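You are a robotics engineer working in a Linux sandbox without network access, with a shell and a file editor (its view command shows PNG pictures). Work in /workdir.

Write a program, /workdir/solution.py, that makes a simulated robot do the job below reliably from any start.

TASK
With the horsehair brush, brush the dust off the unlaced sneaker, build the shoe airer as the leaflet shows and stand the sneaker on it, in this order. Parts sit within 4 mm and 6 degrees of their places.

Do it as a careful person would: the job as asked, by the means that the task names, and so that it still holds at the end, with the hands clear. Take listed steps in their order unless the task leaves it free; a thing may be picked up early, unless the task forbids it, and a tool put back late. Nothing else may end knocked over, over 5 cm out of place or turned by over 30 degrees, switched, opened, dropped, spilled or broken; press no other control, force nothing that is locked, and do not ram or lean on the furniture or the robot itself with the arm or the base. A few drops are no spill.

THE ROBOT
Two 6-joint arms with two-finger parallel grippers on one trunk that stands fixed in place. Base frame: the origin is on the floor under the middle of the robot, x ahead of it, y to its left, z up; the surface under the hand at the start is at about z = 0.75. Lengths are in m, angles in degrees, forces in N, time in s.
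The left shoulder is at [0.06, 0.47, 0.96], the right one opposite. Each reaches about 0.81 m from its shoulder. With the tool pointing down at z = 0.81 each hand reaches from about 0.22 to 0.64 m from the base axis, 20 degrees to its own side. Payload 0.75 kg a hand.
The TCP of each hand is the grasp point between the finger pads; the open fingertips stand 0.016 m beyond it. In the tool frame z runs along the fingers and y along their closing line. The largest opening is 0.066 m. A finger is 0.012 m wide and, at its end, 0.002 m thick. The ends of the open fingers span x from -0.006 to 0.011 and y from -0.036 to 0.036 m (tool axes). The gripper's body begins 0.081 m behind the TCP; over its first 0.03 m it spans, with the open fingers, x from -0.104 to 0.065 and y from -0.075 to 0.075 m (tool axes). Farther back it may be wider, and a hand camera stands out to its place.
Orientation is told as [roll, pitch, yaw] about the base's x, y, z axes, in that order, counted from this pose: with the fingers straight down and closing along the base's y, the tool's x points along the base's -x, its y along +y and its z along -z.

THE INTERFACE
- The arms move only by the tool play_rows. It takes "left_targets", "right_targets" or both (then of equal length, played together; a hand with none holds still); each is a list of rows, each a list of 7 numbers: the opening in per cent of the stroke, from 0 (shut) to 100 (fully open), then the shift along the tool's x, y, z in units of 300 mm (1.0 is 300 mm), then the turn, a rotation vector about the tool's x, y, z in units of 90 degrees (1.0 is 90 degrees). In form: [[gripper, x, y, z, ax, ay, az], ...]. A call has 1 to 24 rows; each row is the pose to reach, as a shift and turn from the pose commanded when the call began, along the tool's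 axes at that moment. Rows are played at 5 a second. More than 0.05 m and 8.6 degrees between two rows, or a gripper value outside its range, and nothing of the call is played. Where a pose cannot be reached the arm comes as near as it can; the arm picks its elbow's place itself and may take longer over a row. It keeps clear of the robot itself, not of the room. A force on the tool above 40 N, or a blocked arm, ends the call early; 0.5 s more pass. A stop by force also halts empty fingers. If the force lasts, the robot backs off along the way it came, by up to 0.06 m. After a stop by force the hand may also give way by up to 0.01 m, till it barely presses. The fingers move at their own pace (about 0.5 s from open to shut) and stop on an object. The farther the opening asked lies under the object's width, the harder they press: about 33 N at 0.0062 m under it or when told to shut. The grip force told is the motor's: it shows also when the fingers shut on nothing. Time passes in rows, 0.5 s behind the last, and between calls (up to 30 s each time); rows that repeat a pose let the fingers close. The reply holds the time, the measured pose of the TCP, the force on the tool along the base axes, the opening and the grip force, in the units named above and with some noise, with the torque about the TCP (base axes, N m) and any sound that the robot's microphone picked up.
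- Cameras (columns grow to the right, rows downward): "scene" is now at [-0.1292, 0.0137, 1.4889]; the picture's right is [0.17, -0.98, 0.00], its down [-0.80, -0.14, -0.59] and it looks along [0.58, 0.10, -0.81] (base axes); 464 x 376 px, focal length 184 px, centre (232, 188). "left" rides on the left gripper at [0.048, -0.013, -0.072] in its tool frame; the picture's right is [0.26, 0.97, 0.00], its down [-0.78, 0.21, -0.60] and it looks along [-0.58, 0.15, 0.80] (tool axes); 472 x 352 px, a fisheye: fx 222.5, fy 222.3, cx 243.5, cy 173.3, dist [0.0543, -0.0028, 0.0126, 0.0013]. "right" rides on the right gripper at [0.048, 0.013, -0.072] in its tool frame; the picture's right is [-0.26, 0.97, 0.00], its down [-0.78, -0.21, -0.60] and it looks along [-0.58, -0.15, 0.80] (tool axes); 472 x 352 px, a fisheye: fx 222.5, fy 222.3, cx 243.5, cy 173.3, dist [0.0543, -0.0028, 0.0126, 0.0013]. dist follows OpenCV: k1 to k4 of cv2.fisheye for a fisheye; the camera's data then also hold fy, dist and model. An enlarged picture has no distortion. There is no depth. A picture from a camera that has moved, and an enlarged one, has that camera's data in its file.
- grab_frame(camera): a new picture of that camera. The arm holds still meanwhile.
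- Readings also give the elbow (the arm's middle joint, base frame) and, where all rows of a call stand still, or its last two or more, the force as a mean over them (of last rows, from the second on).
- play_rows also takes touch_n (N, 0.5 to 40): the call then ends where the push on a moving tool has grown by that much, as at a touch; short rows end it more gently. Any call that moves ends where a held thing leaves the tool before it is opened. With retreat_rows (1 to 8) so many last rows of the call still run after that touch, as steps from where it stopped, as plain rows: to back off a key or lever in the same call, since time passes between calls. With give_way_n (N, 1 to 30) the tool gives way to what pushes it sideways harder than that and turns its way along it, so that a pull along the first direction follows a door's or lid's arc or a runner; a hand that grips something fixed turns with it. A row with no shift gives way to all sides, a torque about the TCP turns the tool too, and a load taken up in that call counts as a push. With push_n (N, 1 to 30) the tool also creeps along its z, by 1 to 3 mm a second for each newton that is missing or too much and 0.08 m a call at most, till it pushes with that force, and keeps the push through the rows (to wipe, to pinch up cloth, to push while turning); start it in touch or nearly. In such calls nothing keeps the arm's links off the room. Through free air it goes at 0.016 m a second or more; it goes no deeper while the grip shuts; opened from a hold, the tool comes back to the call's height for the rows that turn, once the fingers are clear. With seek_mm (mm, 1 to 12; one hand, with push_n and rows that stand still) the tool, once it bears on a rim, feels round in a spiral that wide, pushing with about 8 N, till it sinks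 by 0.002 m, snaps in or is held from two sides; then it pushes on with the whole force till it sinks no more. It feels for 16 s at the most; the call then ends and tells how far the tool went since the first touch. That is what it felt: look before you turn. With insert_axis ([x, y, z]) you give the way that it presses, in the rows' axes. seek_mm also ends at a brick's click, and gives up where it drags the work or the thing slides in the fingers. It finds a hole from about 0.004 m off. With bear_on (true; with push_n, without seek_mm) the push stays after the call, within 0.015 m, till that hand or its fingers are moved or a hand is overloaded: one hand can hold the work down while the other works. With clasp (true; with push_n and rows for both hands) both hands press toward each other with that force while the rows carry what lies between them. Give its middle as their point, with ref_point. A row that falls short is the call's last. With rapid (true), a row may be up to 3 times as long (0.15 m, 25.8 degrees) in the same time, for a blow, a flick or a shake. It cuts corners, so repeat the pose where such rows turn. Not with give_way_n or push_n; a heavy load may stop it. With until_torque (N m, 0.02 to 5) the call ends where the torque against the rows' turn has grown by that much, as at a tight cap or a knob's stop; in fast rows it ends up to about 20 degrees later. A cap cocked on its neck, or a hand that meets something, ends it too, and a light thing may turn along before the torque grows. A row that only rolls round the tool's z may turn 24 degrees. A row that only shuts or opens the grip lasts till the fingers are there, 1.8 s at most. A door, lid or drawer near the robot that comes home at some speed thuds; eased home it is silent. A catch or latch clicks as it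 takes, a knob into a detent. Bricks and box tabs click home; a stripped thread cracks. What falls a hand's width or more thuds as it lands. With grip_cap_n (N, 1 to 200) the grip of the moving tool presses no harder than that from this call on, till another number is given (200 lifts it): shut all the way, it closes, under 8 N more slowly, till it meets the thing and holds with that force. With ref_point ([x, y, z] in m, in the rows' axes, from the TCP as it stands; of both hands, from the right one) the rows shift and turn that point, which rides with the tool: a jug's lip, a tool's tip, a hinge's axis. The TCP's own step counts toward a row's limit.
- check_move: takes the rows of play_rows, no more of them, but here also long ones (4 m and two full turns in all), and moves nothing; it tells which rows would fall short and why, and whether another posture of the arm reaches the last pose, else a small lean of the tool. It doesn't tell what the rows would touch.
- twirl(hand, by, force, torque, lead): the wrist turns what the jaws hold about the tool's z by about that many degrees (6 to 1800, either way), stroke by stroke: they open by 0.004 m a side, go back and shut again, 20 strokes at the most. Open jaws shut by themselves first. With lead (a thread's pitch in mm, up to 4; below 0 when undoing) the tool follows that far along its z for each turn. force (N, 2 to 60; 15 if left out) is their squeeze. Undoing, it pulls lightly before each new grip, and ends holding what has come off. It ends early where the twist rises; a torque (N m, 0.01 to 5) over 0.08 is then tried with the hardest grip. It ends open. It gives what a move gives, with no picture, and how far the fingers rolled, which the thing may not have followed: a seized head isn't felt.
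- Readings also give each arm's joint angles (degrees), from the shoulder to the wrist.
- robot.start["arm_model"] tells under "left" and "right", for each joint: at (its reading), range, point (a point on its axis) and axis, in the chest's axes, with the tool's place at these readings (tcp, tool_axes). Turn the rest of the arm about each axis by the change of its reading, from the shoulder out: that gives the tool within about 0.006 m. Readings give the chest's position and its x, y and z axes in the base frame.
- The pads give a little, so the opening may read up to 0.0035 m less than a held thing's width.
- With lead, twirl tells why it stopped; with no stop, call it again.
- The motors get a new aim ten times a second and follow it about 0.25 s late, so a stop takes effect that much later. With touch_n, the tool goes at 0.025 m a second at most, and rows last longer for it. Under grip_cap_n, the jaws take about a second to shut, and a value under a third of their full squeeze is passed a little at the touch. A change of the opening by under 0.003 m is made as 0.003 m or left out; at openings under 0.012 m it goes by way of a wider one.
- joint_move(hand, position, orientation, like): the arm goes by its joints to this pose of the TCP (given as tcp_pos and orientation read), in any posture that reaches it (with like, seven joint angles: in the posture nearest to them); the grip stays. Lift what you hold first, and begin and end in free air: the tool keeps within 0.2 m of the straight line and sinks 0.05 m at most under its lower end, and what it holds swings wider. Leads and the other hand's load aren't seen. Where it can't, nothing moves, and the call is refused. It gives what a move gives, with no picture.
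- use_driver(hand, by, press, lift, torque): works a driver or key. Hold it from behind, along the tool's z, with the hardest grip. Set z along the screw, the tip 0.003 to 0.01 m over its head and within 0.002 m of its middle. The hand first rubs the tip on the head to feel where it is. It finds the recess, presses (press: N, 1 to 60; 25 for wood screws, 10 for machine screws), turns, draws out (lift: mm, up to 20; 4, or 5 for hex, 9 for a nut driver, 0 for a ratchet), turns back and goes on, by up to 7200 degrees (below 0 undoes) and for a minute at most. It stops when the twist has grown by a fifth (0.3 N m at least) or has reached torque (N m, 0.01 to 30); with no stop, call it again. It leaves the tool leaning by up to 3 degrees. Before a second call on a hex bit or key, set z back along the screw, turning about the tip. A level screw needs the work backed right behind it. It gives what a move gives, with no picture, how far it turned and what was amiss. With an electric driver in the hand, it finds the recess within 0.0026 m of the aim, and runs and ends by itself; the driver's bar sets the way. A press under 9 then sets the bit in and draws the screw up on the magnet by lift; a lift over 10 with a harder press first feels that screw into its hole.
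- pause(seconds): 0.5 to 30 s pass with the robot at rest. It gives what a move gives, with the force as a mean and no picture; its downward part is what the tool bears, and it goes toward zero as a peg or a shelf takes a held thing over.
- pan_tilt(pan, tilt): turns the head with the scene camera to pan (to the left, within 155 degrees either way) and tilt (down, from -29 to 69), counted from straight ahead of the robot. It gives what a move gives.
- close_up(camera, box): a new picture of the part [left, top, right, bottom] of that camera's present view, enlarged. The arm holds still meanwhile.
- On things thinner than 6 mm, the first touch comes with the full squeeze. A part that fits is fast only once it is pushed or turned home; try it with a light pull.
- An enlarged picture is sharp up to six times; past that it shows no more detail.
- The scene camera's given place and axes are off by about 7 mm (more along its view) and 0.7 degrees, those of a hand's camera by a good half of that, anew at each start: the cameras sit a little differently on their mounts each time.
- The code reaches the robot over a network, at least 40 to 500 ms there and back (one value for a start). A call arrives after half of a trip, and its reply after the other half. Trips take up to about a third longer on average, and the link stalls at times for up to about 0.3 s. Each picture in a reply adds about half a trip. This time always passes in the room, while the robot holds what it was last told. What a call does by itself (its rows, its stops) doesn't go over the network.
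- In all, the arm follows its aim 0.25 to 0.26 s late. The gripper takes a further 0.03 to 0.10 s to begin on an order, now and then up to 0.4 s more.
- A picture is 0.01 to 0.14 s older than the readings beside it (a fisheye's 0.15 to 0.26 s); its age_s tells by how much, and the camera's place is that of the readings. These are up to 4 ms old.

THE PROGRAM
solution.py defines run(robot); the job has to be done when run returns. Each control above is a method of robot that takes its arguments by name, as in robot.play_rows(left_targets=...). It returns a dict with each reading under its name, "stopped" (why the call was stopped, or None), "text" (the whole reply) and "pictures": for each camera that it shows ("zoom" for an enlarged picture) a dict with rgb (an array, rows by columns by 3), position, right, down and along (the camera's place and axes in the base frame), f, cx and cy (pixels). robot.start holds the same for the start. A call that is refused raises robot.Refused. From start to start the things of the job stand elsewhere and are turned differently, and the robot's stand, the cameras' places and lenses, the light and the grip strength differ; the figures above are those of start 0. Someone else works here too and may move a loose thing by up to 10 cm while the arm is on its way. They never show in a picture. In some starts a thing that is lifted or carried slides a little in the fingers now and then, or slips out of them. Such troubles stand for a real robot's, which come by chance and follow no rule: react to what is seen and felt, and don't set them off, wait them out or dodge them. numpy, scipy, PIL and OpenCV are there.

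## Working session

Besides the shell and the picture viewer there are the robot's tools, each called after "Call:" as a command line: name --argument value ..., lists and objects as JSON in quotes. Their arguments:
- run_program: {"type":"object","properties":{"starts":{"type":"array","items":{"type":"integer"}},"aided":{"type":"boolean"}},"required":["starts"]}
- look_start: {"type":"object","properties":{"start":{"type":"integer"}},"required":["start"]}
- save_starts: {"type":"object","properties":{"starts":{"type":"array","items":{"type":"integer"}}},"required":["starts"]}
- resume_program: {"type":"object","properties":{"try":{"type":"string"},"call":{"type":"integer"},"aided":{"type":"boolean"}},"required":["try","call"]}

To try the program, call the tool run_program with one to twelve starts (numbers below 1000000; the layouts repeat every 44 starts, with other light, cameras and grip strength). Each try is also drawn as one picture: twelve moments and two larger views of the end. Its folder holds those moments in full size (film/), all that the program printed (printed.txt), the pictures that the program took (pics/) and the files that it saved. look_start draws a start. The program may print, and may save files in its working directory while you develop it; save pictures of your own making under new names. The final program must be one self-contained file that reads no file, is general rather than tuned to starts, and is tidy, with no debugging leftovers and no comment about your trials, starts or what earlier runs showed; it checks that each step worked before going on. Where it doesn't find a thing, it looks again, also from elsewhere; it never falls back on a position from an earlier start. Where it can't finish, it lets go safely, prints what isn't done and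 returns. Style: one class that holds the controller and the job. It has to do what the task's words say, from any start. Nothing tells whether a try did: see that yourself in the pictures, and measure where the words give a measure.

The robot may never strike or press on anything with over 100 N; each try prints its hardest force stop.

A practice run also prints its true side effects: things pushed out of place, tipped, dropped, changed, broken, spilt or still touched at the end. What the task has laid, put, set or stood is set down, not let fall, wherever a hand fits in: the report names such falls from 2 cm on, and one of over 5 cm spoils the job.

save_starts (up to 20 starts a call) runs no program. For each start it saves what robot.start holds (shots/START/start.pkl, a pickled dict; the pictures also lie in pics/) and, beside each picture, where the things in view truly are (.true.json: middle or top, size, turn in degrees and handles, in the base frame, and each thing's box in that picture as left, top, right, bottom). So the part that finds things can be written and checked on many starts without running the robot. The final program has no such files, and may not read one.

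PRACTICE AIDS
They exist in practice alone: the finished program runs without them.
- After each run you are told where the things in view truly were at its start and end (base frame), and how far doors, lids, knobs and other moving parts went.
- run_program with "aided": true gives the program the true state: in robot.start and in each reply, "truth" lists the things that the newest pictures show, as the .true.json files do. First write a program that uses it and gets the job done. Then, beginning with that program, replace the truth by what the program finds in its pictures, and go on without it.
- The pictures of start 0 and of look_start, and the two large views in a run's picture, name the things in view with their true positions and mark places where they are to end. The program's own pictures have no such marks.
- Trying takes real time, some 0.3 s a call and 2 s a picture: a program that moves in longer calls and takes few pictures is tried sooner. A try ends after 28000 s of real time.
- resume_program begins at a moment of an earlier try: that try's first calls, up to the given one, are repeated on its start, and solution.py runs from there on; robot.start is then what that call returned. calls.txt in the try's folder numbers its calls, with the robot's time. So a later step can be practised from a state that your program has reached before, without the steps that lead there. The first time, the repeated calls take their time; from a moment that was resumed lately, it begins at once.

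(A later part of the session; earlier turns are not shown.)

```bash
cd /workdir; cat src/a_head.py src/b_shapes.py src/c_parts.py
```

```text
"""Brush the dust off the unlaced sneaker, build the shoe airer, stand the sneaker on it.

The arms' readings are some millimetres and degrees off, so every grasp and every placing is
measured: shape models of the things are fitted to the edges in the scene camera's and the hand
cameras' pictures. The joints have friction, so the hands are brought to a pose by a servo on the
joint readings. Lengths are in metres, poses are 4 x 4 matrices.
"""
import contextlib
import itertools
import math
import operator
from types import SimpleNamespace as Record

import cv2
import numpy as np
from scipy import ndimage

MM = 0.001
DEG = math.pi / 180
COST = operator.attrgetter('cost')


# ---------------------------------------------------------------- poses and frames

def turn(vector):
    """Rotation matrix of a rotation vector."""
    return cv2.Rodrigues(np.asarray(vector, float))[0]


def turn_of(matrix):
    """Rotation vector of a rotation matrix or a pose."""
    axis = (matrix[[2, 0, 1], [1, 2, 0]] - matrix[[1, 2, 0], [2, 0, 1]]) / 2
    sine, cosine = math.hypot(*axis), (matrix[:3, :3].trace() - 1) / 2
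    if sine < 1e-3 and cosine < 0:
        return cv2.Rodrigues(matrix[:3, :3])[0].ravel()
    return axis * math.atan2(sine, cosine) / max(sine, 1e-12)


def pose(place=(0, 0, 0), axes=None):
    result = np.eye(4)
    result[:3, 3] = place
    if axes is not None:
        result[:3, :3] = axes
    return result


def shift(x=0.0, y=0.0, z=0.0):
    return pose((x, y, z))


def spin(x=0.0, y=0.0, z=0.0):
    """A turn about x, then y, then z, in degrees."""
    return pose(axes=turn((0, 0, z * DEG)) @ turn((0, y * DEG, 0)) @ turn((x * DEG, 0, 0)))


def inverse(a):
    return pose(-a[:3, :3].T @ a[:3, 3], a[:3, :3].T)


def apply(a, points):
    return np.asarray(points, float) @ a[:3, :3].T + a[:3, 3]


def gap(a, b):
    """Shift and turn, along the common axes, that lead from pose a to pose b."""
    return np.r_[b[:3, 3] - a[:3, 3], turn_of(b[:3, :3] @ a[:3, :3].T)]


def moved(a, step):
    return pose(a[:3, 3] + step[:3], turn(step[3:]) @ a[:3, :3])


def nearest_axes(rows):
    """The rotation matrix nearest to three axes."""
    left, _, right = np.linalg.svd(np.array(rows, float).T)
    return left @ right


def yaw_of(a):
    return math.atan2(a[1, 0], a[0, 0]) / DEG


def norm(vectors):
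    return np.linalg.norm(vectors, axis=-1)


def unit(vectors):
    return vectors / (norm(vectors)[..., None] + 1e-12)


def frame(at=None, parent=None, shape=None, **more):
    """A node in the tree of frames: a thing, a tool or a camera. It equals only itself."""
    return Record(key=object(), at=np.eye(4) if at is None else at, parent=parent, shape=shape, **more)


def make_thing(name, *shapes, **more):
    """A loose thing: a frame with its first shape, on which its other shapes hang."""
    thing = frame(None, None, shapes[0], name=name, home=None, **more)
    thing.corners = np.vstack([shape.corners for shape in shapes])
    thing.parts = [thing] + [frame(None, thing, shape) for shape in shapes[1:]]
    return thing


def world(node):
    return node.at if node.parent is None else world(node.parent) @ node.at


def hangs_on(node, other):
    return node is not None and (node is other or hangs_on(node.parent, other))


def attach(node, parent):
    """Hang a frame on another parent and leave it where it is."""
    at = world(node)
    node.parent, node.at = parent, at if parent is None else inverse(world(parent)) @ at


def spread(shifts, turns):
    """Doubt about a pose along its own axes, from millimetres and degrees."""
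    return np.diag(np.r_[np.broadcast_to(shifts, 3) * MM, np.broadcast_to(turns, 3) * DEG])


# ---------------------------------------------------------------- shapes

BEECH, PINE, SLATE, WALNUT = (220, 176, 118), (180, 152, 108), (75, 71, 62), (88, 60, 40)


def block(x, y, z):
    """The 8 corners of a box, from its ranges in millimetres."""
    return np.array(list(itertools.product(x, y, z)), float) * MM


def wedge(low, high):
    """The 8 corners of a block between two level rectangles, each (x range, y range, z) in mm."""
    return np.array([(end[0][i], end[1][j], end[2]) for i in (0, 1) for j in (0, 1)
                     for end in (low, high)], float) * MM


def loft(low, high):
    """Blocks between two rings, each a list of stations (x, right y, left y, z) in mm."""
    rings = np.array([low, high], float) * MM
    return [np.array([ring[k + i, [0, 1 + j, 3]] for i in (0, 1) for j in (0, 1) for ring in rings])
            for k in range(len(low) - 1)]


def reach_into(planes, points):
    """How far points lie outside the nearest block (negative: inside)."""
    return (np.einsum('mfk,nk->nmf', planes[..., :3], points) - planes[..., 3]).max(2).min(1)


def make_shape(blocks, colour=None, pitch=8 * MM, glossy=False, swell=0):
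    """A union of convex blocks: their faces, and points along its edges. swell is the share by
    which it may look larger or smaller along its axes."""
    corners = np.array(blocks)
    cube = corners.reshape(-1, 2, 2, 2, 3)
    planes = []
    for axis, end in itertools.product((1, 2, 3), (0, 1)):
        face = cube.take(end, axis)
        normal = unit(np.cross(face[:, 1, 1] - face[:, 0, 0], face[:, 1, 0] - face[:, 0, 1]))
        middle = face.mean((1, 2))
        normal *= np.sign(((middle - corners.mean(1)) * normal).sum(1))[:, None]
        planes.append(np.c_[normal, (normal * middle).sum(1)])
    planes, points, tangents = np.stack(planes, 1), [], []
    for axis in (1, 2, 3):
        for a, b in zip(cube.take(0, axis).reshape(-1, 3), cube.take(1, axis).reshape(-1, 3)):
            count = round(norm(b - a) / pitch)
            points += [a + (b - a) * (k + 0.5) / count for k in range(count)]
            tangents += [unit(b - a)] * count
    points, tangents = np.array(points), np.array(tangents)
    across = unit(np.cross(tangents, (0.31, 0.52, 0.83)))
    filled = sum(reach_into(planes, points + 0.1 * MM * (
        math.cos(a) * across + math.sin(a) * np.cross(tangents, across))) < 0
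        for a in np.arange(12) * math.pi / 6)
    keep = np.flatnonzero(filled % 6)
    keep = keep[np.sort(np.unique(np.round(points[keep] / MM, 1), axis=0, return_index=True)[1])]
    corners = corners.reshape(-1, 3)
    return Record(planes=planes, points=points[keep], tangents=tangents[keep], pitch=pitch,
                  corners=corners, bounds=np.stack([corners.min(0), corners.max(0)]),
                  colour=colour, glossy=glossy, swell=swell)


def distance(a, b, enough):
    """How far two things are apart (negative: they overlap), but no more than is enough."""
    between = inverse(world(a)) @ world(b)
    for one, other, at in ((a, b, between), (b, a, inverse(between))):
        low, high = one.shape.bounds + np.array([[-1], [1]]) * max(enough, 0)
        corners = apply(at, other.shape.corners)
        if (corners.max(0) < low).any() or (corners.min(0) > high).any():
            break
        points = apply(at, other.shape.points)
        near = points[((points > low) & (points < high)).all(1)]
        if len(near):
            enough = min(enough, reach_into(one.shape.planes, near).min())
    return enough


def bounds_of(things):
    """The lowest and the highest corner of each thing's box along the base's axes."""
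    corners = [apply(world(thing), thing.shape.corners) for thing in things]
    return np.array([points.min(0) for points in corners]), np.array([points.max(0) for points in corners])


def overlap(a, b):
    """Whether the core of one thing lies in another."""
    core = 0.7 * a.shape.points + 0.3 * a.shape.corners.mean(0)
    return reach_into(b.shape.planes, apply(inverse(world(b)) @ world(a), core[::3])).min() < 0


def misplaced(thing, goal):
    """How far a thing's corners are from where they should be, along each of the goal's axes."""
    corners = thing.shape.corners
    return np.abs(apply(inverse(goal) @ world(thing), corners) - corners).max(0)


def foot_blocks():
    blocks = [block((-75, 75), (-135, 135), (0, 4))]
    for x, s in itertools.product((-58, 58), (-1, 1)):
        blocks += [block((x + s * 4.7, x + s * 8.5), (-130, 130), (4, 18)),
                   block((x - 4.7, x + 4.7), (s * 125.9, s * 130), (4, 18))]
    return blocks + [block((-49.5, 49.5), (s * 129.3, s * 132.7), (4, 12.4)) for s in (-1, 1)]


def side_blocks():
    """A side stands along y with its low end at +y: seven teeth with six notches between them."""
    cuts = [124.8] + [y + s * 8.25 for y, _ in NOTCHES for s in (1, -1)] + [-124.8]
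    blocks = []
    for k, (high, low) in enumerate(zip(cuts, cuts[1:])):
        corners = block((-4, 4), (low, high), (0, NOTCHES[k // 2][1] if k % 2 else 1))
        if k % 2 == 0:
            corners[1::2, 2] = 60.5 * MM - 0.138 * corners[1::2, 1]
        blocks.append(corners)
    return blocks


def sneaker_shapes():
    """Sole, upper, collar with tongue, eyelets and the dark inside; the toe points along x."""
    tread, welt, waist, top = SNEAKER_RINGS
    collar = loft([(-127, 0, 10, 92), (-120, 0, 23, 88), (-108, 18, 33, 80), (-87, 28, 39, 75),
                   (-55, 33, 40, 80), (-32, 36, 39, 93), (-18, 37, 40, 99)],
                  [(-127, 0, 11, 103), (-113, 0, 23, 105), (-106, 17, 32, 93), (-85, 25, 39, 81),
                   (-58, 30, 43, 88), (-37, 31, 44, 105), (-19, 33, 42, 109)])
    tongue = loft([(-26, -29, 33, 98), (-20, -30, 30, 105)], [(-42, -25, 25, 124), (-40, -23, 24, 123)])
    eyelets = [block((x - 3.2, x + 3.2), (s * y - 2.6, s * y + 2.6), (z - 2, z + 2.5)) for s in (1, -1)
               for x, y, z in ((51, 22, 67), (35, 29, 72), (18, 34, 78), (3, 38, 86), (-13, 41, 96))]
    inside = loft(*(top[1:6] * (1, 0.8, 0.8, 1) + (0, 0, 0, z) for z in (-3, 2)))
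    return [make_shape(blocks, colour, 2.5 * MM, swell=0.01) for blocks, colour in (
        (loft(tread, welt), (230, 215, 192)),
        (loft(welt, waist) + loft(waist, top), (195, 184, 158)),
        (collar + [b * (1, -1, 1) for b in collar] + tongue, (93, 97, 100)),
        (eyelets, (40, 40, 42)), (inside, (32, 35, 38)))]


# Level cuts through the sneaker from its tread to its collar, as stations from heel to toe.
SNEAKER_RINGS = np.array([
    [(-134, -10, 11, 6), (-127, -24, 25, 4), (-110, -36, 37, 1), (-86, -39, 40, 1),
     (-55, -40, 38, 1), (-20, -43, 38, 2), (15, -49, 47, 1), (50, -53, 54, 1),
     (80, -48, 52, 3), (107, -32, 41, 7), (122, -14, 28, 12), (131, -2, 13, 15)],
    [(-132, -8, 8, 30), (-125, -23, 23, 31), (-110, -34, 35, 31), (-86, -37, 38, 30),
     (-55, -37, 36, 30), (-20, -40, 36, 27), (15, -47, 44, 22), (50, -50, 51, 19),
     (80, -45, 49, 21), (106, -31, 42, 25), (122, -15, 28, 28), (130, 0, 13, 29)],
    [(-133, -9, 9, 60), (-126, -23, 22, 60), (-110, -35, 33, 60), (-86, -40, 37, 58),
     (-55, -44, 39, 54), (-20, -48, 42, 55), (15, -49, 46, 51), (50, -49, 49, 46),
     (80, -42, 47, 44), (105, -28, 36, 41), (118, -11, 24, 39), (126, 0, 14, 37)],
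    [(-132, -7, 7, 87), (-124, -18, 18, 90), (-108, -28, 29, 82), (-86, -34, 34, 74),
     (-55, -39, 38, 80), (-20, -40, 39, 99), (15, -35, 33, 81), (50, -22, 21, 69),
     (78, -17, 19, 62), (101, -11, 16, 58), (114, -3, 12, 50), (123, 2, 8, 44)]])
NOTCHES = [(110 - 44 * k, 34.3 + 6.07 * k) for k in range(6)]  # y and floor height on a side, mm
SLOT_X, SLOT_FLOOR = 58 * MM, 4 * MM
BOARD_THICKNESS = 6 * MM

FOOT = make_shape(foot_blocks(), SLATE, 3 * MM)
SIDE = make_shape(side_blocks(), BEECH, 2 * MM)
# The bars are 15 mm wide; in some lights their rounded edges show a little inside of that.
SLAT = make_shape([block((-71.8, 71.8), (-7.3, 7.3), (0, 14.85))], BEECH, 2 * MM, swell=(0, 0.04, 0))
HEEL_STOP = make_shape([block((-71.8, 71.8), (-7.3, 7.3), (0, 41.85))], WALNUT, 2 * MM,
                       glossy=True, swell=(0, 0.04, 0))
BOARD = make_shape([block((-117.5, 117.5), (-405, 405), (-6, 0))], PINE, 5 * MM)
CLEATS = make_shape([block((x + s * 5.2, x + s * 12.4), (y - 11.7, y + 11.7), (0, 12))
                     for x in (-50, 50) for y in (205, 345) for s in (-1, 1)], BEECH, 2 * MM)
BRUSH = [make_shape([block((-53.2, 53.2), (-19.5, 19.5), (23.5, 41.6))], (190, 123, 52), 3 * MM, swell=0.01),
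         make_shape([block((-51.5, 51.5), (-17.5, 17.5), (0, 23.5))], (48, 30, 18), 3 * MM, swell=0.02)]
SNEAKER = sneaker_shapes()
# Room that the hands keep out of, seen from the board: the leaflet and the other shoe care things.
KEEP_OUT = make_shape([wedge(((-100, 100), (-840, -413), -6), ((80, 100), (-840, -413), 262)),
                       block((155, 400), (-358, -202), (-6, 145)),
                       block((132, 160), (-330, -226), (-6, 105)),
                       block((135, 600), (-900, -530), (-6, 250)),
                       block((480, 700), (-530, 500), (-6, 250))], pitch=15 * MM)
PLATFORM = make_shape([block((-300, 178), (-600, 600), (770, 842))], pitch=20 * MM)
TABLE = make_shape([block((-200, 1200), (-1000, 1000), (700, 750))], (148, 99, 74), 0.2)

FINGERS = [make_shape([wedge(((-0.9, 9.4), (0.3 * s, 1.4 * s), 17.9), ((-18, 19), (4.8 * s, 23.9 * s), -32)),
                       wedge(((-18, 19), (4.8 * s, 23.9 * s), -32), ((-26.4, 22), (7.3 * s, 20 * s), -55))],
                      (45, 45, 45), 1.5 * MM) for s in (1, -1)]
KNUCKLES = [make_shape([wedge(((-8, 22), (5 * s, 24 * s), -33), ((-20, 30), (6 * s, 27 * s), -48)),
                        block((-20, 30), (6 * s, 27 * s), (-82, -48))]) for s in (1, -1)]
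PALM = make_shape([block((-30, 30), (-75, 75), (-112, -74)),
                   block((-104, -30), (-25, 25), (-135, -83)),
                   block((-32, 32), (-32, 32), (-225, -112))])
CAMERA_POD = make_shape([block((30, 65), (-24, 24), (-92, -66))])
FOREARM = make_shape([block((-20, 130), (-40, 40), (-35, 35)),
                      block((130, 330), (-25, 25), (-25, 25))], pitch=20 * MM)
```

```bash
cd /workdir; cat src/d_fit.py src/e_arm.py
```

```text
# ---------------------------------------------------------------- pictures and model fitting

HUES = np.float32([[0.5, 3, 1.5], [0.5, -3, 1.5], [0.5, 0, -3]])  # weighs hue over brightness


def make_view(picture, camera, own=()):
    """A picture with its lens, its camera's frame, its gradients and things only it shows."""
    rgb = np.asarray(picture['rgb'], np.float32)
    soft = cv2.GaussianBlur(rgb, (0, 0), 0.7)
    return Record(camera=camera, own=list(own), rgb=rgb, f=picture['f'], dist=picture.get('dist'),
                  focal=np.array([picture['f'], picture.get('fy', picture['f'])]),
                  centre=np.array([picture['cx'], picture['cy']]) - 0.5,
                  slopes=[cv2.Sobel(soft, -1, k, 1 - k, ksize=3, scale=1 / 8) for k in (1, 0)],
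                  level=cv2.GaussianBlur(rgb.mean(2), (0, 0), 2) + 25)


def camera_pose(picture):
    return pose(picture['position'], nearest_axes([picture[k] for k in ('right', 'down', 'along')]))


def project(view, points):
    """Pixels of points in the base frame, and whether the picture covers them."""
    local = apply(inverse(world(view.camera)), points)
    radius = norm(local[..., :2]) + 1e-12
    angle = np.arctan2(radius, local[..., 2])
    if view.dist is None:
        out = np.tan(np.minimum(angle, 1.3))
    else:
        out = angle * np.polyval([*view.dist[::-1], 1], np.minimum(angle, 1.3) ** 2)
    pixels = local[..., :2] * (out / radius)[..., None] * view.focal + view.centre
    size = np.array(view.rgb.shape[1::-1])
    return pixels, (angle < 1.08) & ((pixels > 2) & (pixels < size - 3)).all(-1)


def sample(image, pixels):
    return cv2.remap(image, pixels.astype(np.float32), None, cv2.INTER_LINEAR,
                     borderMode=cv2.BORDER_REPLICATE)


def cast(origin, rays, things):
    """Distance, index of the thing and face normal where each ray first meets a thing."""
    depth, index = np.full(len(rays), np.inf), np.full(len(rays), -1)
    normals = np.zeros((len(rays), 3))
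    for k, thing in enumerate(things):
        at, planes = world(thing), thing.shape.planes
        start, ways = apply(inverse(at), origin), rays @ at[:3, :3]
        ends = (thing.shape.bounds - start)[:, None] / (ways + 1e-12)
        near = np.flatnonzero(ends.min(0).max(1) < np.minimum(ends.max(0).min(1), depth))
        rate = (ways[near] @ planes[..., :3].reshape(-1, 3).T).reshape(len(near), len(planes), 6)
        rate[rate == 0] = 1e-12
        length = (planes[..., 3] - planes[..., :3] @ start) / rate
        entry = np.where(rate < 0, length, -np.inf)
        first = entry.max(2)
        leave = np.where(rate > 0, length, np.inf).min(2)
        first[(first > leave) | (first < 0)] = np.inf
        rows, best = np.arange(len(near)), first.argmin(1)
        face = planes[best, entry[rows, best].argmax(1), :3]
        hit = first[rows, best] < depth[near]
        depth[near[hit]], index[near[hit]] = first[rows, best][hit], k
        normals[near[hit]] = face[hit] @ at[:3, :3].T
    return depth, index, normals


def tones(things, index, normals):
    """The colours to expect where rays have met things; not a number where that isn't known."""
    colours = np.array([thing.shape.colour or (np.nan,) * 3 for thing in things] + [(np.nan,) * 3])
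    return colours[index] * (0.7 + 0.3 * normals[..., 2:])


def visible_edges(view, things, wanted):
    """The edge points of the wanted things that a view shows, with the contrast to expect."""
    eye, things = world(view.camera)[:3, 3], things + view.own
    ranks = np.array([wanted.index(thing) if thing in wanted else -1 for thing in things] + [-1])
    found = [np.zeros((0, 10))]
    for thing, rank in zip(things, ranks):
        if rank >= 0:
            at, shape = world(thing), thing.shape
            points, tangents = apply(at, shape.points), shape.tangents @ at[:3, :3].T
            spacing = shape.pitch * view.f * norm(np.cross(unit(points - eye), tangents))
            share = np.minimum(1, spacing / norm(points - eye) / 5)
            keep = project(view, points)[1] & (np.arange(len(points)) * 0.618034 % 1 < share)
            swell = (shape.points * shape.swell) @ at[:3, :3].T
            found.append(np.c_[points, tangents, swell, np.full(len(points), rank)][keep])
    points, tangents, swell, owner = np.split(np.vstack(found), [3, 6, 9], axis=1)
    owner = owner[:, 0].astype(int)
    away = norm(points - eye)
    aside = unit(np.cross(points - eye, tangents)) * (away / view.f)[:, None]
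    depth, index, normals = (a.reshape(2, len(points), *a.shape[1:]) for a in cast(
        eye, unit(np.vstack([points - 1.3 * aside, points + 1.3 * aside]) - eye), things))
    tone = tones(things, index, normals)
    flat = (index[0] == index[1]) & ((normals[0] * normals[1]).sum(1) > 0.9)
    side, rows = (ranks[index[1]] == owner).astype(int), np.arange(len(points))
    keep = (depth.min(0) > away * (1 - 6 / view.f) - MM) & (ranks[index[side, rows]] == owner) & ~flat
    contrast = (tone[1] - tone[0]) / (tone.mean((0, 2))[:, None] + 25)
    # A shadow can turn a somewhat brighter ground into a darker one: there only the hue counts.
    ratio, grey = tone[side, rows].sum(1) / tone[1 - side, rows].sum(1), unit(tone.sum(0))
    shaded = (index[0] != index[1]) & (normals[1 - side, rows, 2] > 0.98) & (abs(ratio - 0.75) < 0.25)
    contrast = np.nan_to_num(contrast - grey * (shaded * (contrast * grey).sum(1))[:, None])
    return Record(points=points[keep], tangents=tangents[keep], aside=aside[keep],
                  owner=owner[keep], contrast=contrast[keep], side=side[keep],
                  tone=tone[side, rows][keep], swell=swell[keep])


def edge_peaks(view, pixels, normals, contrast, glossy, span):
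    """Offsets and strengths of the four best colour steps across each model edge. At a glossy
    thing the step may also go the other way."""
    offsets = np.arange(-span, span + 1.0)
    line = pixels[:, None] + offsets[:, None] * normals[:, None]
    along = normals[:, None, ::-1] * (1, -1)
    slope = sum(sample(image, line + k * along) * normals[:, axis, None, None]
                for axis, image in enumerate(view.slopes) for k in (-1.5, 0, 1.5)) / 3
    signed = (norm(contrast) > 0.2)[:, None]
    answer = np.where(signed, (slope * unit(contrast)[:, None]).sum(2), norm(slope))
    answer[glossy] = np.maximum(answer, 0.7 * norm(slope))[glossy]
    before, here, after = answer[:, :-2], answer[:, 1:-1], answer[:, 2:]
    strength = np.maximum(here, 0) / sample(view.level, line)[:, 1:-1]
    strength *= (here >= before) & (here > after)
    place = offsets[1:-1] + (after - before) / (2 * np.maximum(2 * here - before - after, 1e-6))
    best = np.argsort(-strength * np.exp(-(offsets[1:-1] / span) ** 2), axis=1)[:, :4]
    strength = np.take_along_axis(strength, best, 1)
    expected = np.where(signed, 0.03 + 0.04 * norm(contrast)[:, None], 0.06)
    return (np.take_along_axis(place, best, 1).clip(-span, span),
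            strength ** 2 / (strength ** 2 + expected ** 2), signed[:, 0])


def linearise(views, things, wanted, free, doubt):
    """Edge offsets in all views, and how they change with the free frames' parameters and with
    the size of each wanted thing."""
    parts = []
    for view in views:
        edges = visible_edges(view, things, wanted)
        if not len(edges.points):
            continue
        pixels = project(view, edges.points)[0]
        rate = np.stack([project(view, edges.points + 1e-5 * axis)[0] - pixels
                         for axis in np.eye(3)], 2) / 1e-5
        normals = unit(np.einsum('nik,nk->ni', rate, edges.tangents))[:, ::-1] * (1, -1)
        pull = np.einsum('ni,nik->nk', normals, rate)
        sign = np.sign((pull * edges.aside).sum(1))[:, None]
        normals, pull = normals * sign, pull * sign
        columns = []
        for node, scale in free:
            at = world(node)
            moves = np.array([hangs_on(thing, node) for thing in wanted], float)[edges.owner]
            moves -= hangs_on(view.camera, node)
            lever = np.cross(edges.points - at[:3, 3], pull)
            columns.append(np.c_[pull @ at[:3, :3], lever @ at[:3, :3]] @ scale * moves[:, None])
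        columns.append((pull * edges.swell).sum(1)[:, None] * np.eye(len(wanted))[edges.owner])
        slope = np.hstack(columns)
        span = int(np.clip(2.5 * doubt * np.percentile(norm(slope), 90), 5, 60))
        glossy = np.array([thing.shape.glossy for thing in wanted])[edges.owner]
        peaks = edge_peaks(view, pixels, normals, edges.contrast, glossy, span)
        parts.append((slope, *peaks, edges.owner))
    return [np.concatenate(column) for column in zip(*parts)]


def fit(views, things, wanted, free, tries=1):
    """Move the free frames, each given as (frame, spread), till the models meet the pictures.

    Several guesses are drawn from the spreads and annealed side by side. The result tells for
    each wanted thing how many clear edge points it should show and how many of them were met, and
    what doubt is left.
    """
    homes = [node.at for node, _ in free]
    cuts = np.cumsum([scale.shape[1] for _, scale in free])
    state = np.zeros(cuts[-1])
    result = Record(met=np.zeros(len(wanted)), count=np.zeros(len(wanted)), support=0)
    for doubt, count in ((1.0, tries), (0.1, 1), (0.0, 1)):
        measured = linearise(views, things, wanted, free, doubt)
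        if not measured:
            return result
        slope, places, strengths, signed, owner = measured
        slope = slope[:, slope.any(0) | (np.arange(slope.shape[1]) < cuts[-1])]
        state = np.pad(state[:cuts[-1]], (0, slope.shape[1] - cuts[-1]))
        identity, weight = np.eye(len(state)), np.where(signed, 0.3, 0.15)
        steps = np.random.default_rng(0).normal(size=(count, len(state)))
        steps[0] = 0
        widest = np.clip(doubt * np.median(norm(slope)) * (0.3 if count > 1 else 0.7), 1.2, 8)
        for width in np.geomspace(widest, 0.8, 10 if doubt else 5):
            errors = places - (steps @ slope.T)[..., None]
            belief = strengths * np.exp(-0.5 * (errors / width) ** 2)
            total = belief.sum(2) + 0.1
            normal = (slope.T * (weight * (1 - 0.1 / total))[:, None]) @ slope / width ** 2
            force = (weight * (belief * errors).sum(2) / total) @ slope / width ** 2
            steps += np.linalg.solve(normal + identity, (force - state - steps)[..., None])[..., 0]
        scores = np.log(total / 0.1) @ weight - 0.5 * norm(state + steps) ** 2
        best = scores.argmax()
        state += steps[best]
        for (node, scale), home, part in zip(free, homes, np.split(state, cuts)):
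            node.at = home @ moved(np.eye(4), scale @ part)
    met = (strengths * (np.abs(errors[best]) < 1.3)).max(1) > 0.3
    result.met, result.count = (np.bincount(owner, a, len(wanted)) for a in (met & signed, signed))
    rates = slope[:, :2].T ** 2 * signed
    spare = 2 * rates.max()
    result.support = ((rates @ met + spare) / (rates.sum(1) + spare + 1e-9)).min()
    left = np.linalg.inv(normal[best] + identity)
    result.doubt = [scale @ left[end - scale.shape[1]:end, end - scale.shape[1]:end] @ scale.T
                    for (_, scale), end in zip(free, cuts)]
    return result


def search(view, things, thing, extent, grain, yaws, count):
    """The likeliest poses of a thing that stands within an extent of where it is put, with scores.

    The picture is mapped onto level planes. There the colours and the steps in colour that the
    model should show at its edges are compared, for each place and each turn.
    """
    home, eye = thing.at, world(view.camera)[:3, 3]
    centre, size = home[:3, 3], np.round(np.array(extent) / grain).astype(int)
    border = round((norm(thing.shape.corners).max() + 0.04) / grain)
    cells = np.stack(np.meshgrid(*(np.arange(-n - border, n + border + 1) for n in size), [0],
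                                 indexing='ij'), -1)[:, :, 0] * grain
    soft = cv2.GaussianBlur(view.rgb, (0, 0), 0.5 * grain * view.f / norm(centre - eye))
    levels = centre + np.arange(0.008, 0.14, 0.016)[:, None] * (0, 0, 1)
    planes = [np.log(sample(soft, project(view, level + cells)[0]) + 25) for level in levels]
    rays = unit(levels[0] + cells[::7, ::7].reshape(-1, 3) - eye)
    expected = np.log(tones(things, *cast(eye, rays, things)[1:]) + 25)
    light = np.nanmedian(planes[0][::7, ::7].reshape(-1, 3) - expected, axis=0)
    scores = np.zeros((len(yaws), *2 * size + 1), np.float32)
    for score, yaw in zip(scores, yaws):
        thing.at = pose(centre, spin(z=yaw)[:3, :3] @ home[:3, :3])
        edges = visible_edges(view, things, thing.parts)
        for k in np.linspace(0, len(edges.side) - 1, 80 if len(edges.side) else 0).astype(int):
            level = np.abs(levels[:, 2] - edges.points[k, 2]).argmin()
            rays = edges.points[k] + np.outer((0, 1), edges.aside[k]) - eye
            spot, beside = (eye - centre + rays * (levels[level] - eye)[2] / rays[:, 2:])[:, :2] / grain
            starts = np.round(spot + border + np.outer((-1.5, 1.5), unit(beside - spot))).astype(int)
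            seen = [planes[level][a:a + len(score), b:b + score.shape[1]] for a, b in starts]
            weights = np.float32(edges.contrast[k] / (0.04 + 0.3 * norm(edges.contrast[k]) ** 2))
            wrong = (seen[edges.side[k]] - np.float32(light + np.log(edges.tone[k] + 25))) @ HUES
            score += np.clip((seen[1] - seen[0]) @ weights, -0.5, 1) + np.maximum(1 - norm(wrong), -0.5)
    thing.at, places = home, []
    for _ in range(count):
        k, row, column = np.unravel_index(scores.argmax(), scores.shape)
        x, y = (np.array([row, column]) - size) * grain
        places.append((scores.max() / 160, pose(centre + (x, y, 0), spin(z=yaws[k])[:3, :3] @ home[:3, :3])))
        near = np.abs(np.sin((np.array(yaws) - yaws[k]) * DEG)) < 0.4
        scores[near, max(row - 8, 0):row + 9, max(column - 8, 0):column + 9] = -np.inf
    return places


# ---------------------------------------------------------------- arms

JOINTS = [0, 1, 3, 4, 5, 6]  # the model's third joint is fixed
DOWN = spin(y=180)
STROKE = 66 * MM
REACH = 0.597  # shoulder to wrist, short of a straight elbow
FRICTION = np.array([0.12, 0.72, 0.36, 0.15, 0.22, 0.12]) * DEG  # how far a joint trails its aim
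SAG = np.array([0, 3.2, 1.0, 0, 0, 0]) * DEG  # per metre of lever
# What the readings may be off by: joint offsets, bending per metre of lever, a part that changes
# with the posture, and the place of the base.
ERRORS = np.r_[np.array([1, 1, 1, 2, 2, 2]) * DEG, [1.5 * DEG] * 6,
               [1.2 * MM] * 3, [0.35 * DEG] * 3, [8 * MM] * 3]
PASSING = slice(12, 18)
WRIST_FLIP = np.array([0, 0, 0, 1, 0, 1]) * math.pi


def reading(reply, name):
    return pose(reply[name + '_tcp_pos']) @ spin(*reply[name + '_orientation']) @ DOWN


def make_arm(start, name):
    """An arm's joint axes from the robot's own description, its body and its state."""
    model = start['arm_model'][name]
    chest = pose(start['chest position'], np.array(start['chest axes']).T)
    rows = {key: np.array(model[key], float)[JOINTS] for key in ('at', 'range', 'point', 'axis')}
    tool, home = frame(reading(start, name)), rows['at'] * DEG
    mount = inverse(tool.at) @ camera_pose(start['pictures'][name])
    arm = Record(name=name, home=home, limits=rows['range'] * DEG,
                 home_tool=chest @ pose(model['tcp'], nearest_axes(model['tool_axes'])),
                 points=apply(chest, rows['point']), axes=unit(rows['axis'] @ chest[:3, :3].T),
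                 tool=tool, mount=mount, camera=frame(mount, tool), pod=frame(None, tool, CAMERA_POD),
                 fingers=[frame(None, tool, shape) for shape in FINGERS], forearm=frame(shape=FOREARM),
                 joints=home, aim=home, trail=np.zeros(6),
                 errors=np.zeros(len(ERRORS)), doubt=np.diag(ERRORS ** 2),
                 opening=STROKE, width=STROKE, held=None, hold=frame(None, tool), origin=None)
    arm.body = arm.fingers + [frame(None, *pair) for pair in zip(arm.fingers, KNUCKLES)]
    arm.body += [frame(None, tool, PALM), arm.forearm]
    return arm


def forward(arm, joints):
    """The tool's pose as the motors tell it, its Jacobian and the places of the joints."""
    axes, place, points, ways = np.eye(3), np.zeros(3), [], []
    for point, axis, angle in zip(arm.points, arm.axes, joints - arm.home):
        points.append(axes @ point + place)
        ways.append(axes @ axis)
        axes = axes @ turn(axis * angle)
        place = points[-1] - axes @ point
    tool, points, ways = pose(place, axes) @ arm.home_tool, np.array(points), np.array(ways)
    return tool, np.vstack([np.cross(ways, tool[:3, 3] - points).T, ways.T]), points


def error_rates(jacobian):
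    """How the tool's pose changes with each of the ERRORS."""
    return np.hstack([jacobian, jacobian * jacobian[2], np.eye(6), np.eye(6, 3)])


def true_forward(arm, joints):
    """The same with the errors that the pictures have shown."""
    tool, jacobian, points = forward(arm, joints + arm.errors[:6])
    return moved(tool, error_rates(jacobian)[:, 6:] @ arm.errors[6:]), jacobian, points


def solve(model, arm, target, joints):
    """Joint angles near the given ones at which a model of the arm meets the target, or None."""
    for _ in range(20):
        tool, jacobian, _ = model(arm, joints)
        error = gap(tool, target)
        if np.abs(error).max() < 2e-5:
            return joints
        step = np.linalg.solve(jacobian.T @ jacobian + 1e-6 * np.eye(6), jacobian.T @ error)
        joints = joints + step * min(1, 0.5 / np.abs(step).max())
    return None


def wrist_of(arm, tool):
    """Where the wrist is, seen from the shoulder."""
    return apply(tool @ inverse(arm.home_tool), arm.points[4]) - arm.points[1]


def stretch(arm, tool):
    """How far the wrist is from the shoulder; the readings' errors shift it a little."""
    return norm(wrist_of(arm, tool) - arm.errors[-3:])


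def within_reach(arm, tool):
    return 0.2 < stretch(arm, tool) < REACH + 3 * MM


def joints_for(arm, target):
    """The elbow-up posture for a pose of the tool, or None if it is out of reach."""
    if not within_reach(arm, target):
        return None
    joints = arm.home.copy()
    then, now = (complex(*wrist_of(arm, tool)[:2]) for tool in (arm.home_tool, target))
    joints[0] += np.angle(now / then) * arm.axes[0, 2]
    tool, jacobian, _ = forward(arm, joints)
    joints[5] += turn_of(target @ inverse(tool)) @ jacobian[3:, 5]
    joints = solve(true_forward, arm, target, joints)
    if joints is not None and math.sin(joints[4]) < 0:
        joints = solve(true_forward, arm, target, joints * (1, 1, 1, 1, -1, 1) + WRIST_FLIP)
    if joints is None:
        return None
    joints = (joints + math.pi) % math.tau - math.pi
    inside = np.minimum(joints - arm.limits[:, 0], arm.limits[:, 1] - joints).min() > 5 * DEG
    return joints if inside and joints[4] > 12 * DEG else None


def effort(arm, joints):
    """A cost for a posture: far from the present one, with a straight wrist or a straight elbow."""
    reach = stretch(arm, true_forward(arm, joints)[0])
    return np.abs(joints - arm.joints).max() / 3 + 0.7 / math.sin(joints[4]) + max(0, reach - 0.55) / 0.03


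def drawn_in(arm, target):
    """The pose moved level toward the shoulder, as far as it lies out of reach."""
    wrist = wrist_of(arm, target) - arm.errors[-3:]
    excess = norm(wrist[:2]) - math.sqrt(max(REACH ** 2 - wrist[2] ** 2, 0.05))
    return shift(*-max(excess, 0) * unit(wrist[:2])) @ target


def path_through(arm, joints, corners, pace):
    """Postures, a row apart, along straight lines through poses; None if one is out of reach."""
    path = [joints]
    for corner in corners:
        first, last = path[-1], joints_for(arm, corner)
        if last is None:
            return None
        start = true_forward(arm, first)[0]
        step, swing = gap(start, corner), np.abs(last - first).max()
        count = math.ceil(max(norm(step[:3]) / pace, norm(step[3:]) / 0.12, swing / 0.12, 1))
        for share in np.arange(1, count) / count:
            target, guess = moved(start, step * share), first + (last - first) * share
            if swing > math.pi / 2:
                target[:3, :3] = true_forward(arm, guess)[0][:3, :3]
            path.append(solve(true_forward, arm, drawn_in(arm, target), guess))
            if path[-1] is None or np.abs(path[-1] - path[-2]).max() > 0.4:
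                return None
        path.append(last)
    return path[1:]


def set_body(arm, joints, width):
    """Put the arm's frames in a posture."""
    arm.tool.at, jacobian, points = true_forward(arm, joints)
    for finger, side in zip(arm.fingers, (1, -1)):
        finger.at = shift(y=side * width / 2)
    back, across = unit(points[2] - points[4]), jacobian[3:, 2]
    arm.forearm.at = pose(points[4], nearest_axes([back, across, np.cross(back, across)]))


def set_joints(arm, told):
    """Follow a reading of the tool's pose; what was learned about the last posture fades."""
    joints = solve(forward, arm, told, arm.joints)
    keep = np.ones(len(ERRORS))
    keep[PASSING] = math.exp(-norm(joints - arm.joints) / 0.6 - 0.01)
    arm.errors *= keep
    arm.doubt = arm.doubt * np.outer(keep, keep) + np.diag(ERRORS ** 2 * (1 - keep ** 2))
    arm.joints = joints
    set_body(arm, joints, arm.width)


def tool_rates(arm):
    """The error rates along the tool's own axes."""
    tool, jacobian, _ = true_forward(arm, arm.joints)
    return np.kron(np.eye(2), tool[:3, :3].T) @ error_rates(jacobian)


def learn(arm, doubt_left):
    """Kalman update of the arm's errors, after a fit has moved its tool frame."""
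    step = gap(np.eye(4), inverse(true_forward(arm, arm.joints)[0]) @ arm.tool.at)
    rates = tool_rates(arm)
    before = rates @ arm.doubt @ rates.T
    gain = arm.doubt @ rates.T @ np.linalg.inv(before)
    arm.errors += gain @ step
    arm.doubt -= gain @ (before - doubt_left) @ gain.T


def lead(arm, joints, trail):
    """How far the motors' aim has to be ahead of the joints, for friction and weight."""
    return FRICTION * trail + SAG * forward(arm, joints)[1][2]
```

```bash
cd /workdir; cat src/f_kinds.py src/g_control.py
```

```text
# ---------------------------------------------------------------- how the things are found and held

TABLE_TOP, BOARD_TOP = 0.75, 0.756
FINGERTIP = shift(4.2 * MM, 0, 17.9 * MM)


def leaning(shape, height, angles):
    """A thing rolled onto an edge, as a slanting hand takes or leaves it; each pose with a cost."""
    poses = [shift(z=height * MM) @ spin(x=angle) @ shift(z=-height * MM) for angle in angles]
    return [((angle / 10) ** 2, shift(z=-apply(at, shape.corners)[:, 2].min()) @ at)
            for angle, at in zip(angles, poses)]


def grasps_along(site, offsets, tilts, leans, flips=(0, 0)):
    """Tool poses that close across a site's x axis with the fingertips at it. Each has a cost;
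    flips gives that of having the hand's camera behind the fingers and ahead of them."""
    return [Record(key=object(), leans=leans, cost=abs(offset) / 40 + (tilt / 25) ** 2 + flips[flip],
                   at=site @ shift(offset * MM, 0, 5 * MM * math.sin(abs(tilt) * DEG))
                   @ spin(y=tilt) @ spin(z=180 * flip) @ DOWN @ inverse(FINGERTIP))
            for offset, tilt, flip in itertools.product(offsets, tilts, (0, 1))]


def pinches(side, x, tilts, cost=0):
    """Grasps of the wall beside the sneaker's ankle, on its right (-1) or its left side (1)."""
    wall = shift(x * MM, side * 38 * MM, 60 * MM) @ spin(x=8.5 * side, z=8.5 * side)
    return grasps_along(wall, [0], tilts, leaning(SNEAKER[0], 76, np.arange(0, 29, 7) * -side),
                        (cost + 1 - side, cost + 1 + side))


# A search goes by grain and yaws; sharpness is the share of the edges that a good fit meets. The
# fingers are open by gape round a thing, within widths on it, and reach down its sides by depth.
# play: how it may shift in them. slack: how far from its place it may end.
FIXTURE_KIND = dict(sharpness=0.9, grain=4 * MM, yaws=range(-45, 46, 5))
PART_KIND = dict(play=spread([1.5, 0.2, 1], [0.5, 2, 0.4]), slack=4 * MM)
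SIDE_KIND = dict(PART_KIND, sharpness=0.85, grain=3 * MM, yaws=range(0, 360, 4),
                 gape=26 * MM, widths=(4 * MM, 13 * MM), depth=35 * MM,
                 grasps=grasps_along(shift(z=34 * MM) @ spin(z=90), (-15, 0), range(-30, 31, 10),
                                     leaning(SIDE, 0, [0])))
SLAT_KIND = dict(PART_KIND, sharpness=0.92, grain=2 * MM, yaws=range(0, 180, 4),
                 gape=27 * MM, widths=(11 * MM, 20 * MM), depth=12 * MM,
                 grasps=grasps_along(shift(z=3.5 * MM), range(-26, 27, 13), range(-40, 41, 10),
                                     leaning(SLAT, 9, (0, -10, 10, -20, 20))))
HEEL_STOP_KIND = dict(SLAT_KIND, sharpness=0.85, gape=38 * MM, depth=22 * MM,
                      grasps=grasps_along(shift(z=20 * MM), range(-26, 27, 13), range(-40, 41, 10),
                                          leaning(HEEL_STOP, 28, (0, -15, 15, -24, 24, -30, 30))))
BRUSH_LEANS = leaning(BRUSH[1], 32, (0, -8, 8, -16, 16, -22, 22))
# For brushing it is held near one end: a push on that end has little leverage on the grip.
BRUSHING_GRASPS = grasps_along(shift(z=18 * MM), (-32, 32), range(-20, 21, 10), BRUSH_LEANS)
BRUSH_KIND = dict(PART_KIND, sharpness=0.75, grain=3 * MM, yaws=range(0, 180, 8), slack=8 * MM,
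                  gape=58 * MM, widths=(34 * MM, 45 * MM), depth=24 * MM,
                  grasps=grasps_along(shift(z=18 * MM), range(-24, 25, 12), range(-50, 51, 10),
                                      BRUSH_LEANS))
PINCHES = {side: pinches(side, -66, (-20, -10)) for side in (-1, 1)}
SNEAKER_KIND = dict(PART_KIND, sharpness=0.58, grain=4 * MM, yaws=range(0, 360, 8), slack=9 * MM,
                    gape=36 * MM, widths=(4 * MM, 21 * MM), depth=32 * MM,
                    grasps=sum((PINCHES[side] + pinches(side, -82, (0, 10, 20), 3) for side in (-1, 1)), []),
                    play=spread([1.5, 0.3, 1.2], [3, 3, 2]))


# ---------------------------------------------------------------- places

def tipped(y, z, angle):
    """A side with its high end tipped down, from that end's shift in millimetres."""
    return shift(0, (y - 124.8) * MM, z * MM) @ spin(x=angle) @ shift(y=124.8 * MM)


# The ways into a place, as poses seen from it. A side is hardly shorter than its slot: one end
# goes in first and slides up to the slot's end, then the other end comes down.
LAY_DOWN = [shift(z=12 * MM), shift(z=-4 * MM)]
BACK_IN = [shift(x * MM, 0, z * MM) for x, z in ((7, 14), (4, 3), (1, -3))]
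DROP_IN = [shift(z=z * MM) for z in (21, 14, 14, -2.5)]
SLIDE_IN = [tipped(*step) for step in ((5, 23, 3), (5, 17, 3), (5, 7, 3), (-2, 7, 3), (-2, 7, 3),
                                       (-2, 7, 3), (-2, 6, 0), (0, -2.5, 0))]


def make_place(at, parent, entry=LAY_DOWN, cost=0):
    return frame(at, parent, entry=entry, cost=cost)


def fits_between(thing, width):
    return thing.widths[0] < width < thing.widths[1]


def sits(thing, places, share=1):
    return any(misplaced(thing, world(place)).max() < share * thing.slack for place in places)


# ---------------------------------------------------------------- the dusty part of the sneaker

def upper_at(along, up):
    """Points on the sneaker's upper. along counts the stations from the heel by the right side
    round the toe; up is 0 at the sole, 1 at half height, 2 at the top and 3 on the middle line."""
    rings = SNEAKER_RINGS[1:] * MM
    loop = np.concatenate([rings[..., [0, 1, 3]], rings[:, ::-1, [0, 2, 3]]], 1)
    grid = np.concatenate([loop, (loop[-1:] + loop[-1:, ::-1]) / 2 + (0, 0, 2 * MM)])
    return np.stack([ndimage.map_coordinates(grid[..., k], np.broadcast_arrays(up, along), order=1,
                                             mode='grid-wrap') for k in range(3)], -1)


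def make_patch(side, along, up):
    """A part of the upper: a zigzag over it, the normals on that, its axes and spots to watch."""
    along = np.array(along) if side < 0 else 23 - np.array(along[::-1])
    outline = upper_at(np.linspace(*along, 9), np.linspace(*up, 9)[:, None])
    height, length = (norm(np.diff(outline, axis=k)).sum(k).max() for k in (0, 1))
    steps = (20 * MM, 7 * MM) if length > height else (7 * MM, 20 * MM)
    grid = np.array(np.meshgrid(np.linspace(*along, round(length / steps[0]) + 1),
                                np.linspace(*up, round(height / steps[1]) + 1)))
    grid = grid if length > height else grid.swapaxes(1, 2)
    grid[:, 1::2] = grid[:, 1::2, ::-1]
    u, v = grid.reshape(2, -1)
    ahead, above = upper_at(u + 0.6, v) - upper_at(u - 0.6, v), upper_at(u, v + 0.2) - upper_at(u, v - 0.2)
    normals = unit(np.cross(ahead, above))
    out = unit(normals.mean(0))
    level = unit(np.cross(np.cross(out, ahead.mean(0)), out))
    return Record(key=object(), side=side, gain=0, points=upper_at(u, v), normals=normals,
                  axes=np.array([level, np.cross(out, level), out]).T,
                  spots=outline[1:-1, 1:-1].reshape(-1, 3))


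def make_patches():
    """Heel, quarter, wall, front wall, shoulder, vamp, toe wall and toe, on either side."""
    return [make_patch(side, along, up) for side in (-1, 1) for along, up in (
        ((-1.0, 1.2), (0.25, 1.8)), ((1.0, 3.2), (0.25, 1.8)), ((2.8, 5.4), (0.25, 1.75)),
        ((4.8, 7.8), (0.25, 1.1)), ((4.8, 8.0), (1.0, 1.6)), ((7.8, 9.8), (1.4, 2.8)),
        ((7.3, 9.6), (0.3, 1.4)), ((9.0, 12.0), (0.35, 1.7)))]


def brush_poses(patch, end):
    """Poses of the brush, each with a cost, that put a corner at one end of its bristles at the
    origin and keep the rest clear of a patch."""
    for roll, yaw in itertools.product((-23, 23), (0, 180)):
        at = pose(axes=patch.axes) @ spin(roll, 19 * end, yaw)
        corner = min(BRUSH[1].corners, key=lambda corner: apply(at, corner) @ patch.axes[:, 2])
        yield 2 * (1 - at[2, 2]), at @ shift(*-corner)


# ---------------------------------------------------------------- the controller and the job

PARKED = {'left': shift(0.28, 0.66, 1.08) @ spin(z=40) @ DOWN,
          'right': shift(0.33, -0.55, 1.13) @ spin(z=-40) @ DOWN}
ON_TABLE = spread([3, 3, 0], [0, 0, 2])
STAND_OFF = 45 * MM  # of the brush from the sneaker, before and after a rub
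HEAD_DOUBT = spread([4, 4, 10], 0.45)
MOUNT_DOUBT = spread([3, 3, 5], 0.3)


class ShoeCare:
    """The controller and the job. A step that goes wrong raises RuntimeError."""

    def __init__(self, robot):
        self.robot = robot
        self.arms = [make_arm(robot.start, name) for name in ('left', 'right')]
        self.head = frame()
        self.board = make_thing('board', BOARD, CLEATS, **FIXTURE_KIND)
        self.foot = make_thing('foot', FOOT, **FIXTURE_KIND)
        self.sides = [make_thing('side', SIDE, **SIDE_KIND) for _ in range(2)]
        self.heel_stop = make_thing('heel stop', HEEL_STOP, **HEEL_STOP_KIND)
        self.slats = [make_thing('slat', SLAT, **SLAT_KIND) for _ in range(5)]
        self.brush = make_thing('brush', *BRUSH, **BRUSH_KIND)
        self.sneaker = make_thing('sneaker', *SNEAKER, **SNEAKER_KIND)
        self.table = frame(shape=TABLE)
        self.room = [self.table, frame(shape=PLATFORM)]
        self.known = []
        self.patches = make_patches()
        self.dusty = list(self.patches)
        self.pans = itertools.cycle((0, 15, -15))
        self.grasp, self.shunned = None, []
        self.read(robot.start)

    # ------------------------------------------------------------ moving

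    def read(self, reply):
        for arm in self.arms:
            arm.width = reply[arm.name + '_gripper_width']
            arm.joints, before = np.array(reply[arm.name + '_joint angles'])[JOINTS] * DEG, arm.joints
            if norm(arm.joints - before) < 1:
                arm.joints = before
            set_joints(arm, reading(reply, arm.name))

    def drive(self, arm, path):
        """Play postures as rows, each with its lead."""
        start, old_trail = arm.joints, arm.trail
        bias = arm.aim - start - lead(arm, start, old_trail)
        place, trail, aims = start, old_trail, []
        for joints in path:
            moves = np.abs(joints - place) > 0.04 * DEG
            place, trail = np.where(moves, joints, place), np.where(moves, np.sign(joints - place), trail)
            if not aims and np.abs(trail - old_trail).max() > 1:
                aims.append(start + bias + lead(arm, start, trail))
            aims.append(place + bias + lead(arm, place, trail))
        self.play(arm, aims)
        arm.trail = trail

    def play(self, arm, aims):
        """Send the motors' aims as rows that aren't too long, and keep track of what is commanded."""
        chain = [arm.aim]
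        for aim in aims:
            step = gap(forward(arm, chain[-1])[0], forward(arm, aim)[0])
            count = 1 + int(max(norm(step[:3]) / 0.047, norm(step[3:]) / 0.14))
            chain += list(np.linspace(chain[-1], aim, count + 1)[1:])
        for first in range(1, len(chain), 24):
            part, start = chain[first:first + 24], arm.joints
            back = inverse(forward(arm, arm.aim)[0])
            steps = [gap(np.eye(4), back @ forward(arm, aim)[0]) for aim in part]
            rows = [[100 * arm.opening / STROKE, *step[:3] / 0.3, *step[3:] / (90 * DEG)]
                    for step in steps]
            reply = self.robot.play_rows(**{arm.name + '_targets': np.array(rows).tolist()})
            self.read(reply)
            if reply['stopped']:
                arm.trail = np.sign(arm.joints - start)
                arm.aim = arm.joints + lead(arm, arm.joints, arm.trail)
                raise RuntimeError('the %s hand was stopped' % arm.name)
            arm.aim = part[-1]

    def go(self, arm, *corners, pace=8 * MM):
        """Take the tool along straight lines through poses."""
        path = path_through(arm, arm.joints, corners, pace)
        if path is None:
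            raise RuntimeError('a pose is out of the %s hand\'s reach' % arm.name)
        self.drive(arm, path)

    def lift(self, arm, height, pace=8 * MM):
        self.go(arm, drawn_in(arm, shift(z=height) @ arm.tool.at), pace=pace)

    def settle(self, arm):
        """Take the lead out of the motors' aim, so that an arm which is to stay doesn't creep on."""
        self.play(arm, [arm.aim - FRICTION * arm.trail])
        arm.trail = np.zeros(6)

    def grip(self, arm, opening, rows=3):
        arm.opening = opening
        self.play(arm, [arm.aim] * rows)

    def clearance(self, arm, joints, width, spared=(), enough=25 * MM):
        """The least gap between an arm, with what it holds, and all else. The fingers and their
        load may come near the spared things."""
        set_body(arm, joints, width)
        load = arm.held.parts if arm.held else []
        moving = arm.body + [arm.pod] + load
        others = [other for other in self.in_sight() if other not in moving]
        (low, high), (other_low, other_high) = bounds_of(moving), bounds_of(others)
        apart = np.maximum(low[:, None] - other_high, other_low - high[:, None]).max(2)
        for i, j in np.argwhere(apart < enough):
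            if enough > 0 and not (others[j] in spared and moving[i] in arm.fingers + load):
                enough = distance(moving[i], others[j], enough)
        set_body(arm, arm.joints, arm.width)
        return enough

    def route(self, arm, target):
        """Postures that lead up, across and down to a pose, as low as is safe; or None."""
        start, width = arm.tool.at, arm.width if arm.held else arm.opening
        lowest, highest = sorted((start[2, 3], target[2, 3]))
        for level in np.arange(min(highest, lowest + 0.06), 1.2, 0.02):
            path = [arm.joints]
            corners = [drawn_in(arm, shift(z=max(level - end[2, 3], 0)) @ end) for end in (start, target)]
            for corner, margin in zip(corners + [target], (None, 20 * MM, 2 * MM)):
                leg = path_through(arm, path[-1], [corner], 35 * MM)
                if leg is None or margin and any(self.clearance(arm, joints, width, (), margin) < margin
                                                 for joints in leg + path[-1:]):
                    break
                path += leg
            else:
                return path[1:]
        return None

    def travel(self, arm, target):
        path = self.route(arm, target)
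        if path is None:
            raise RuntimeError('no free way for the %s hand' % arm.name)
        self.drive(arm, path)

    def park(self, arm):
        """Take a hand out of the other one's way and out of the scene camera's view."""
        if norm(gap(arm.tool.at, PARKED[arm.name])[:3]) > 0.04:
            self.travel(arm, PARKED[arm.name])
```

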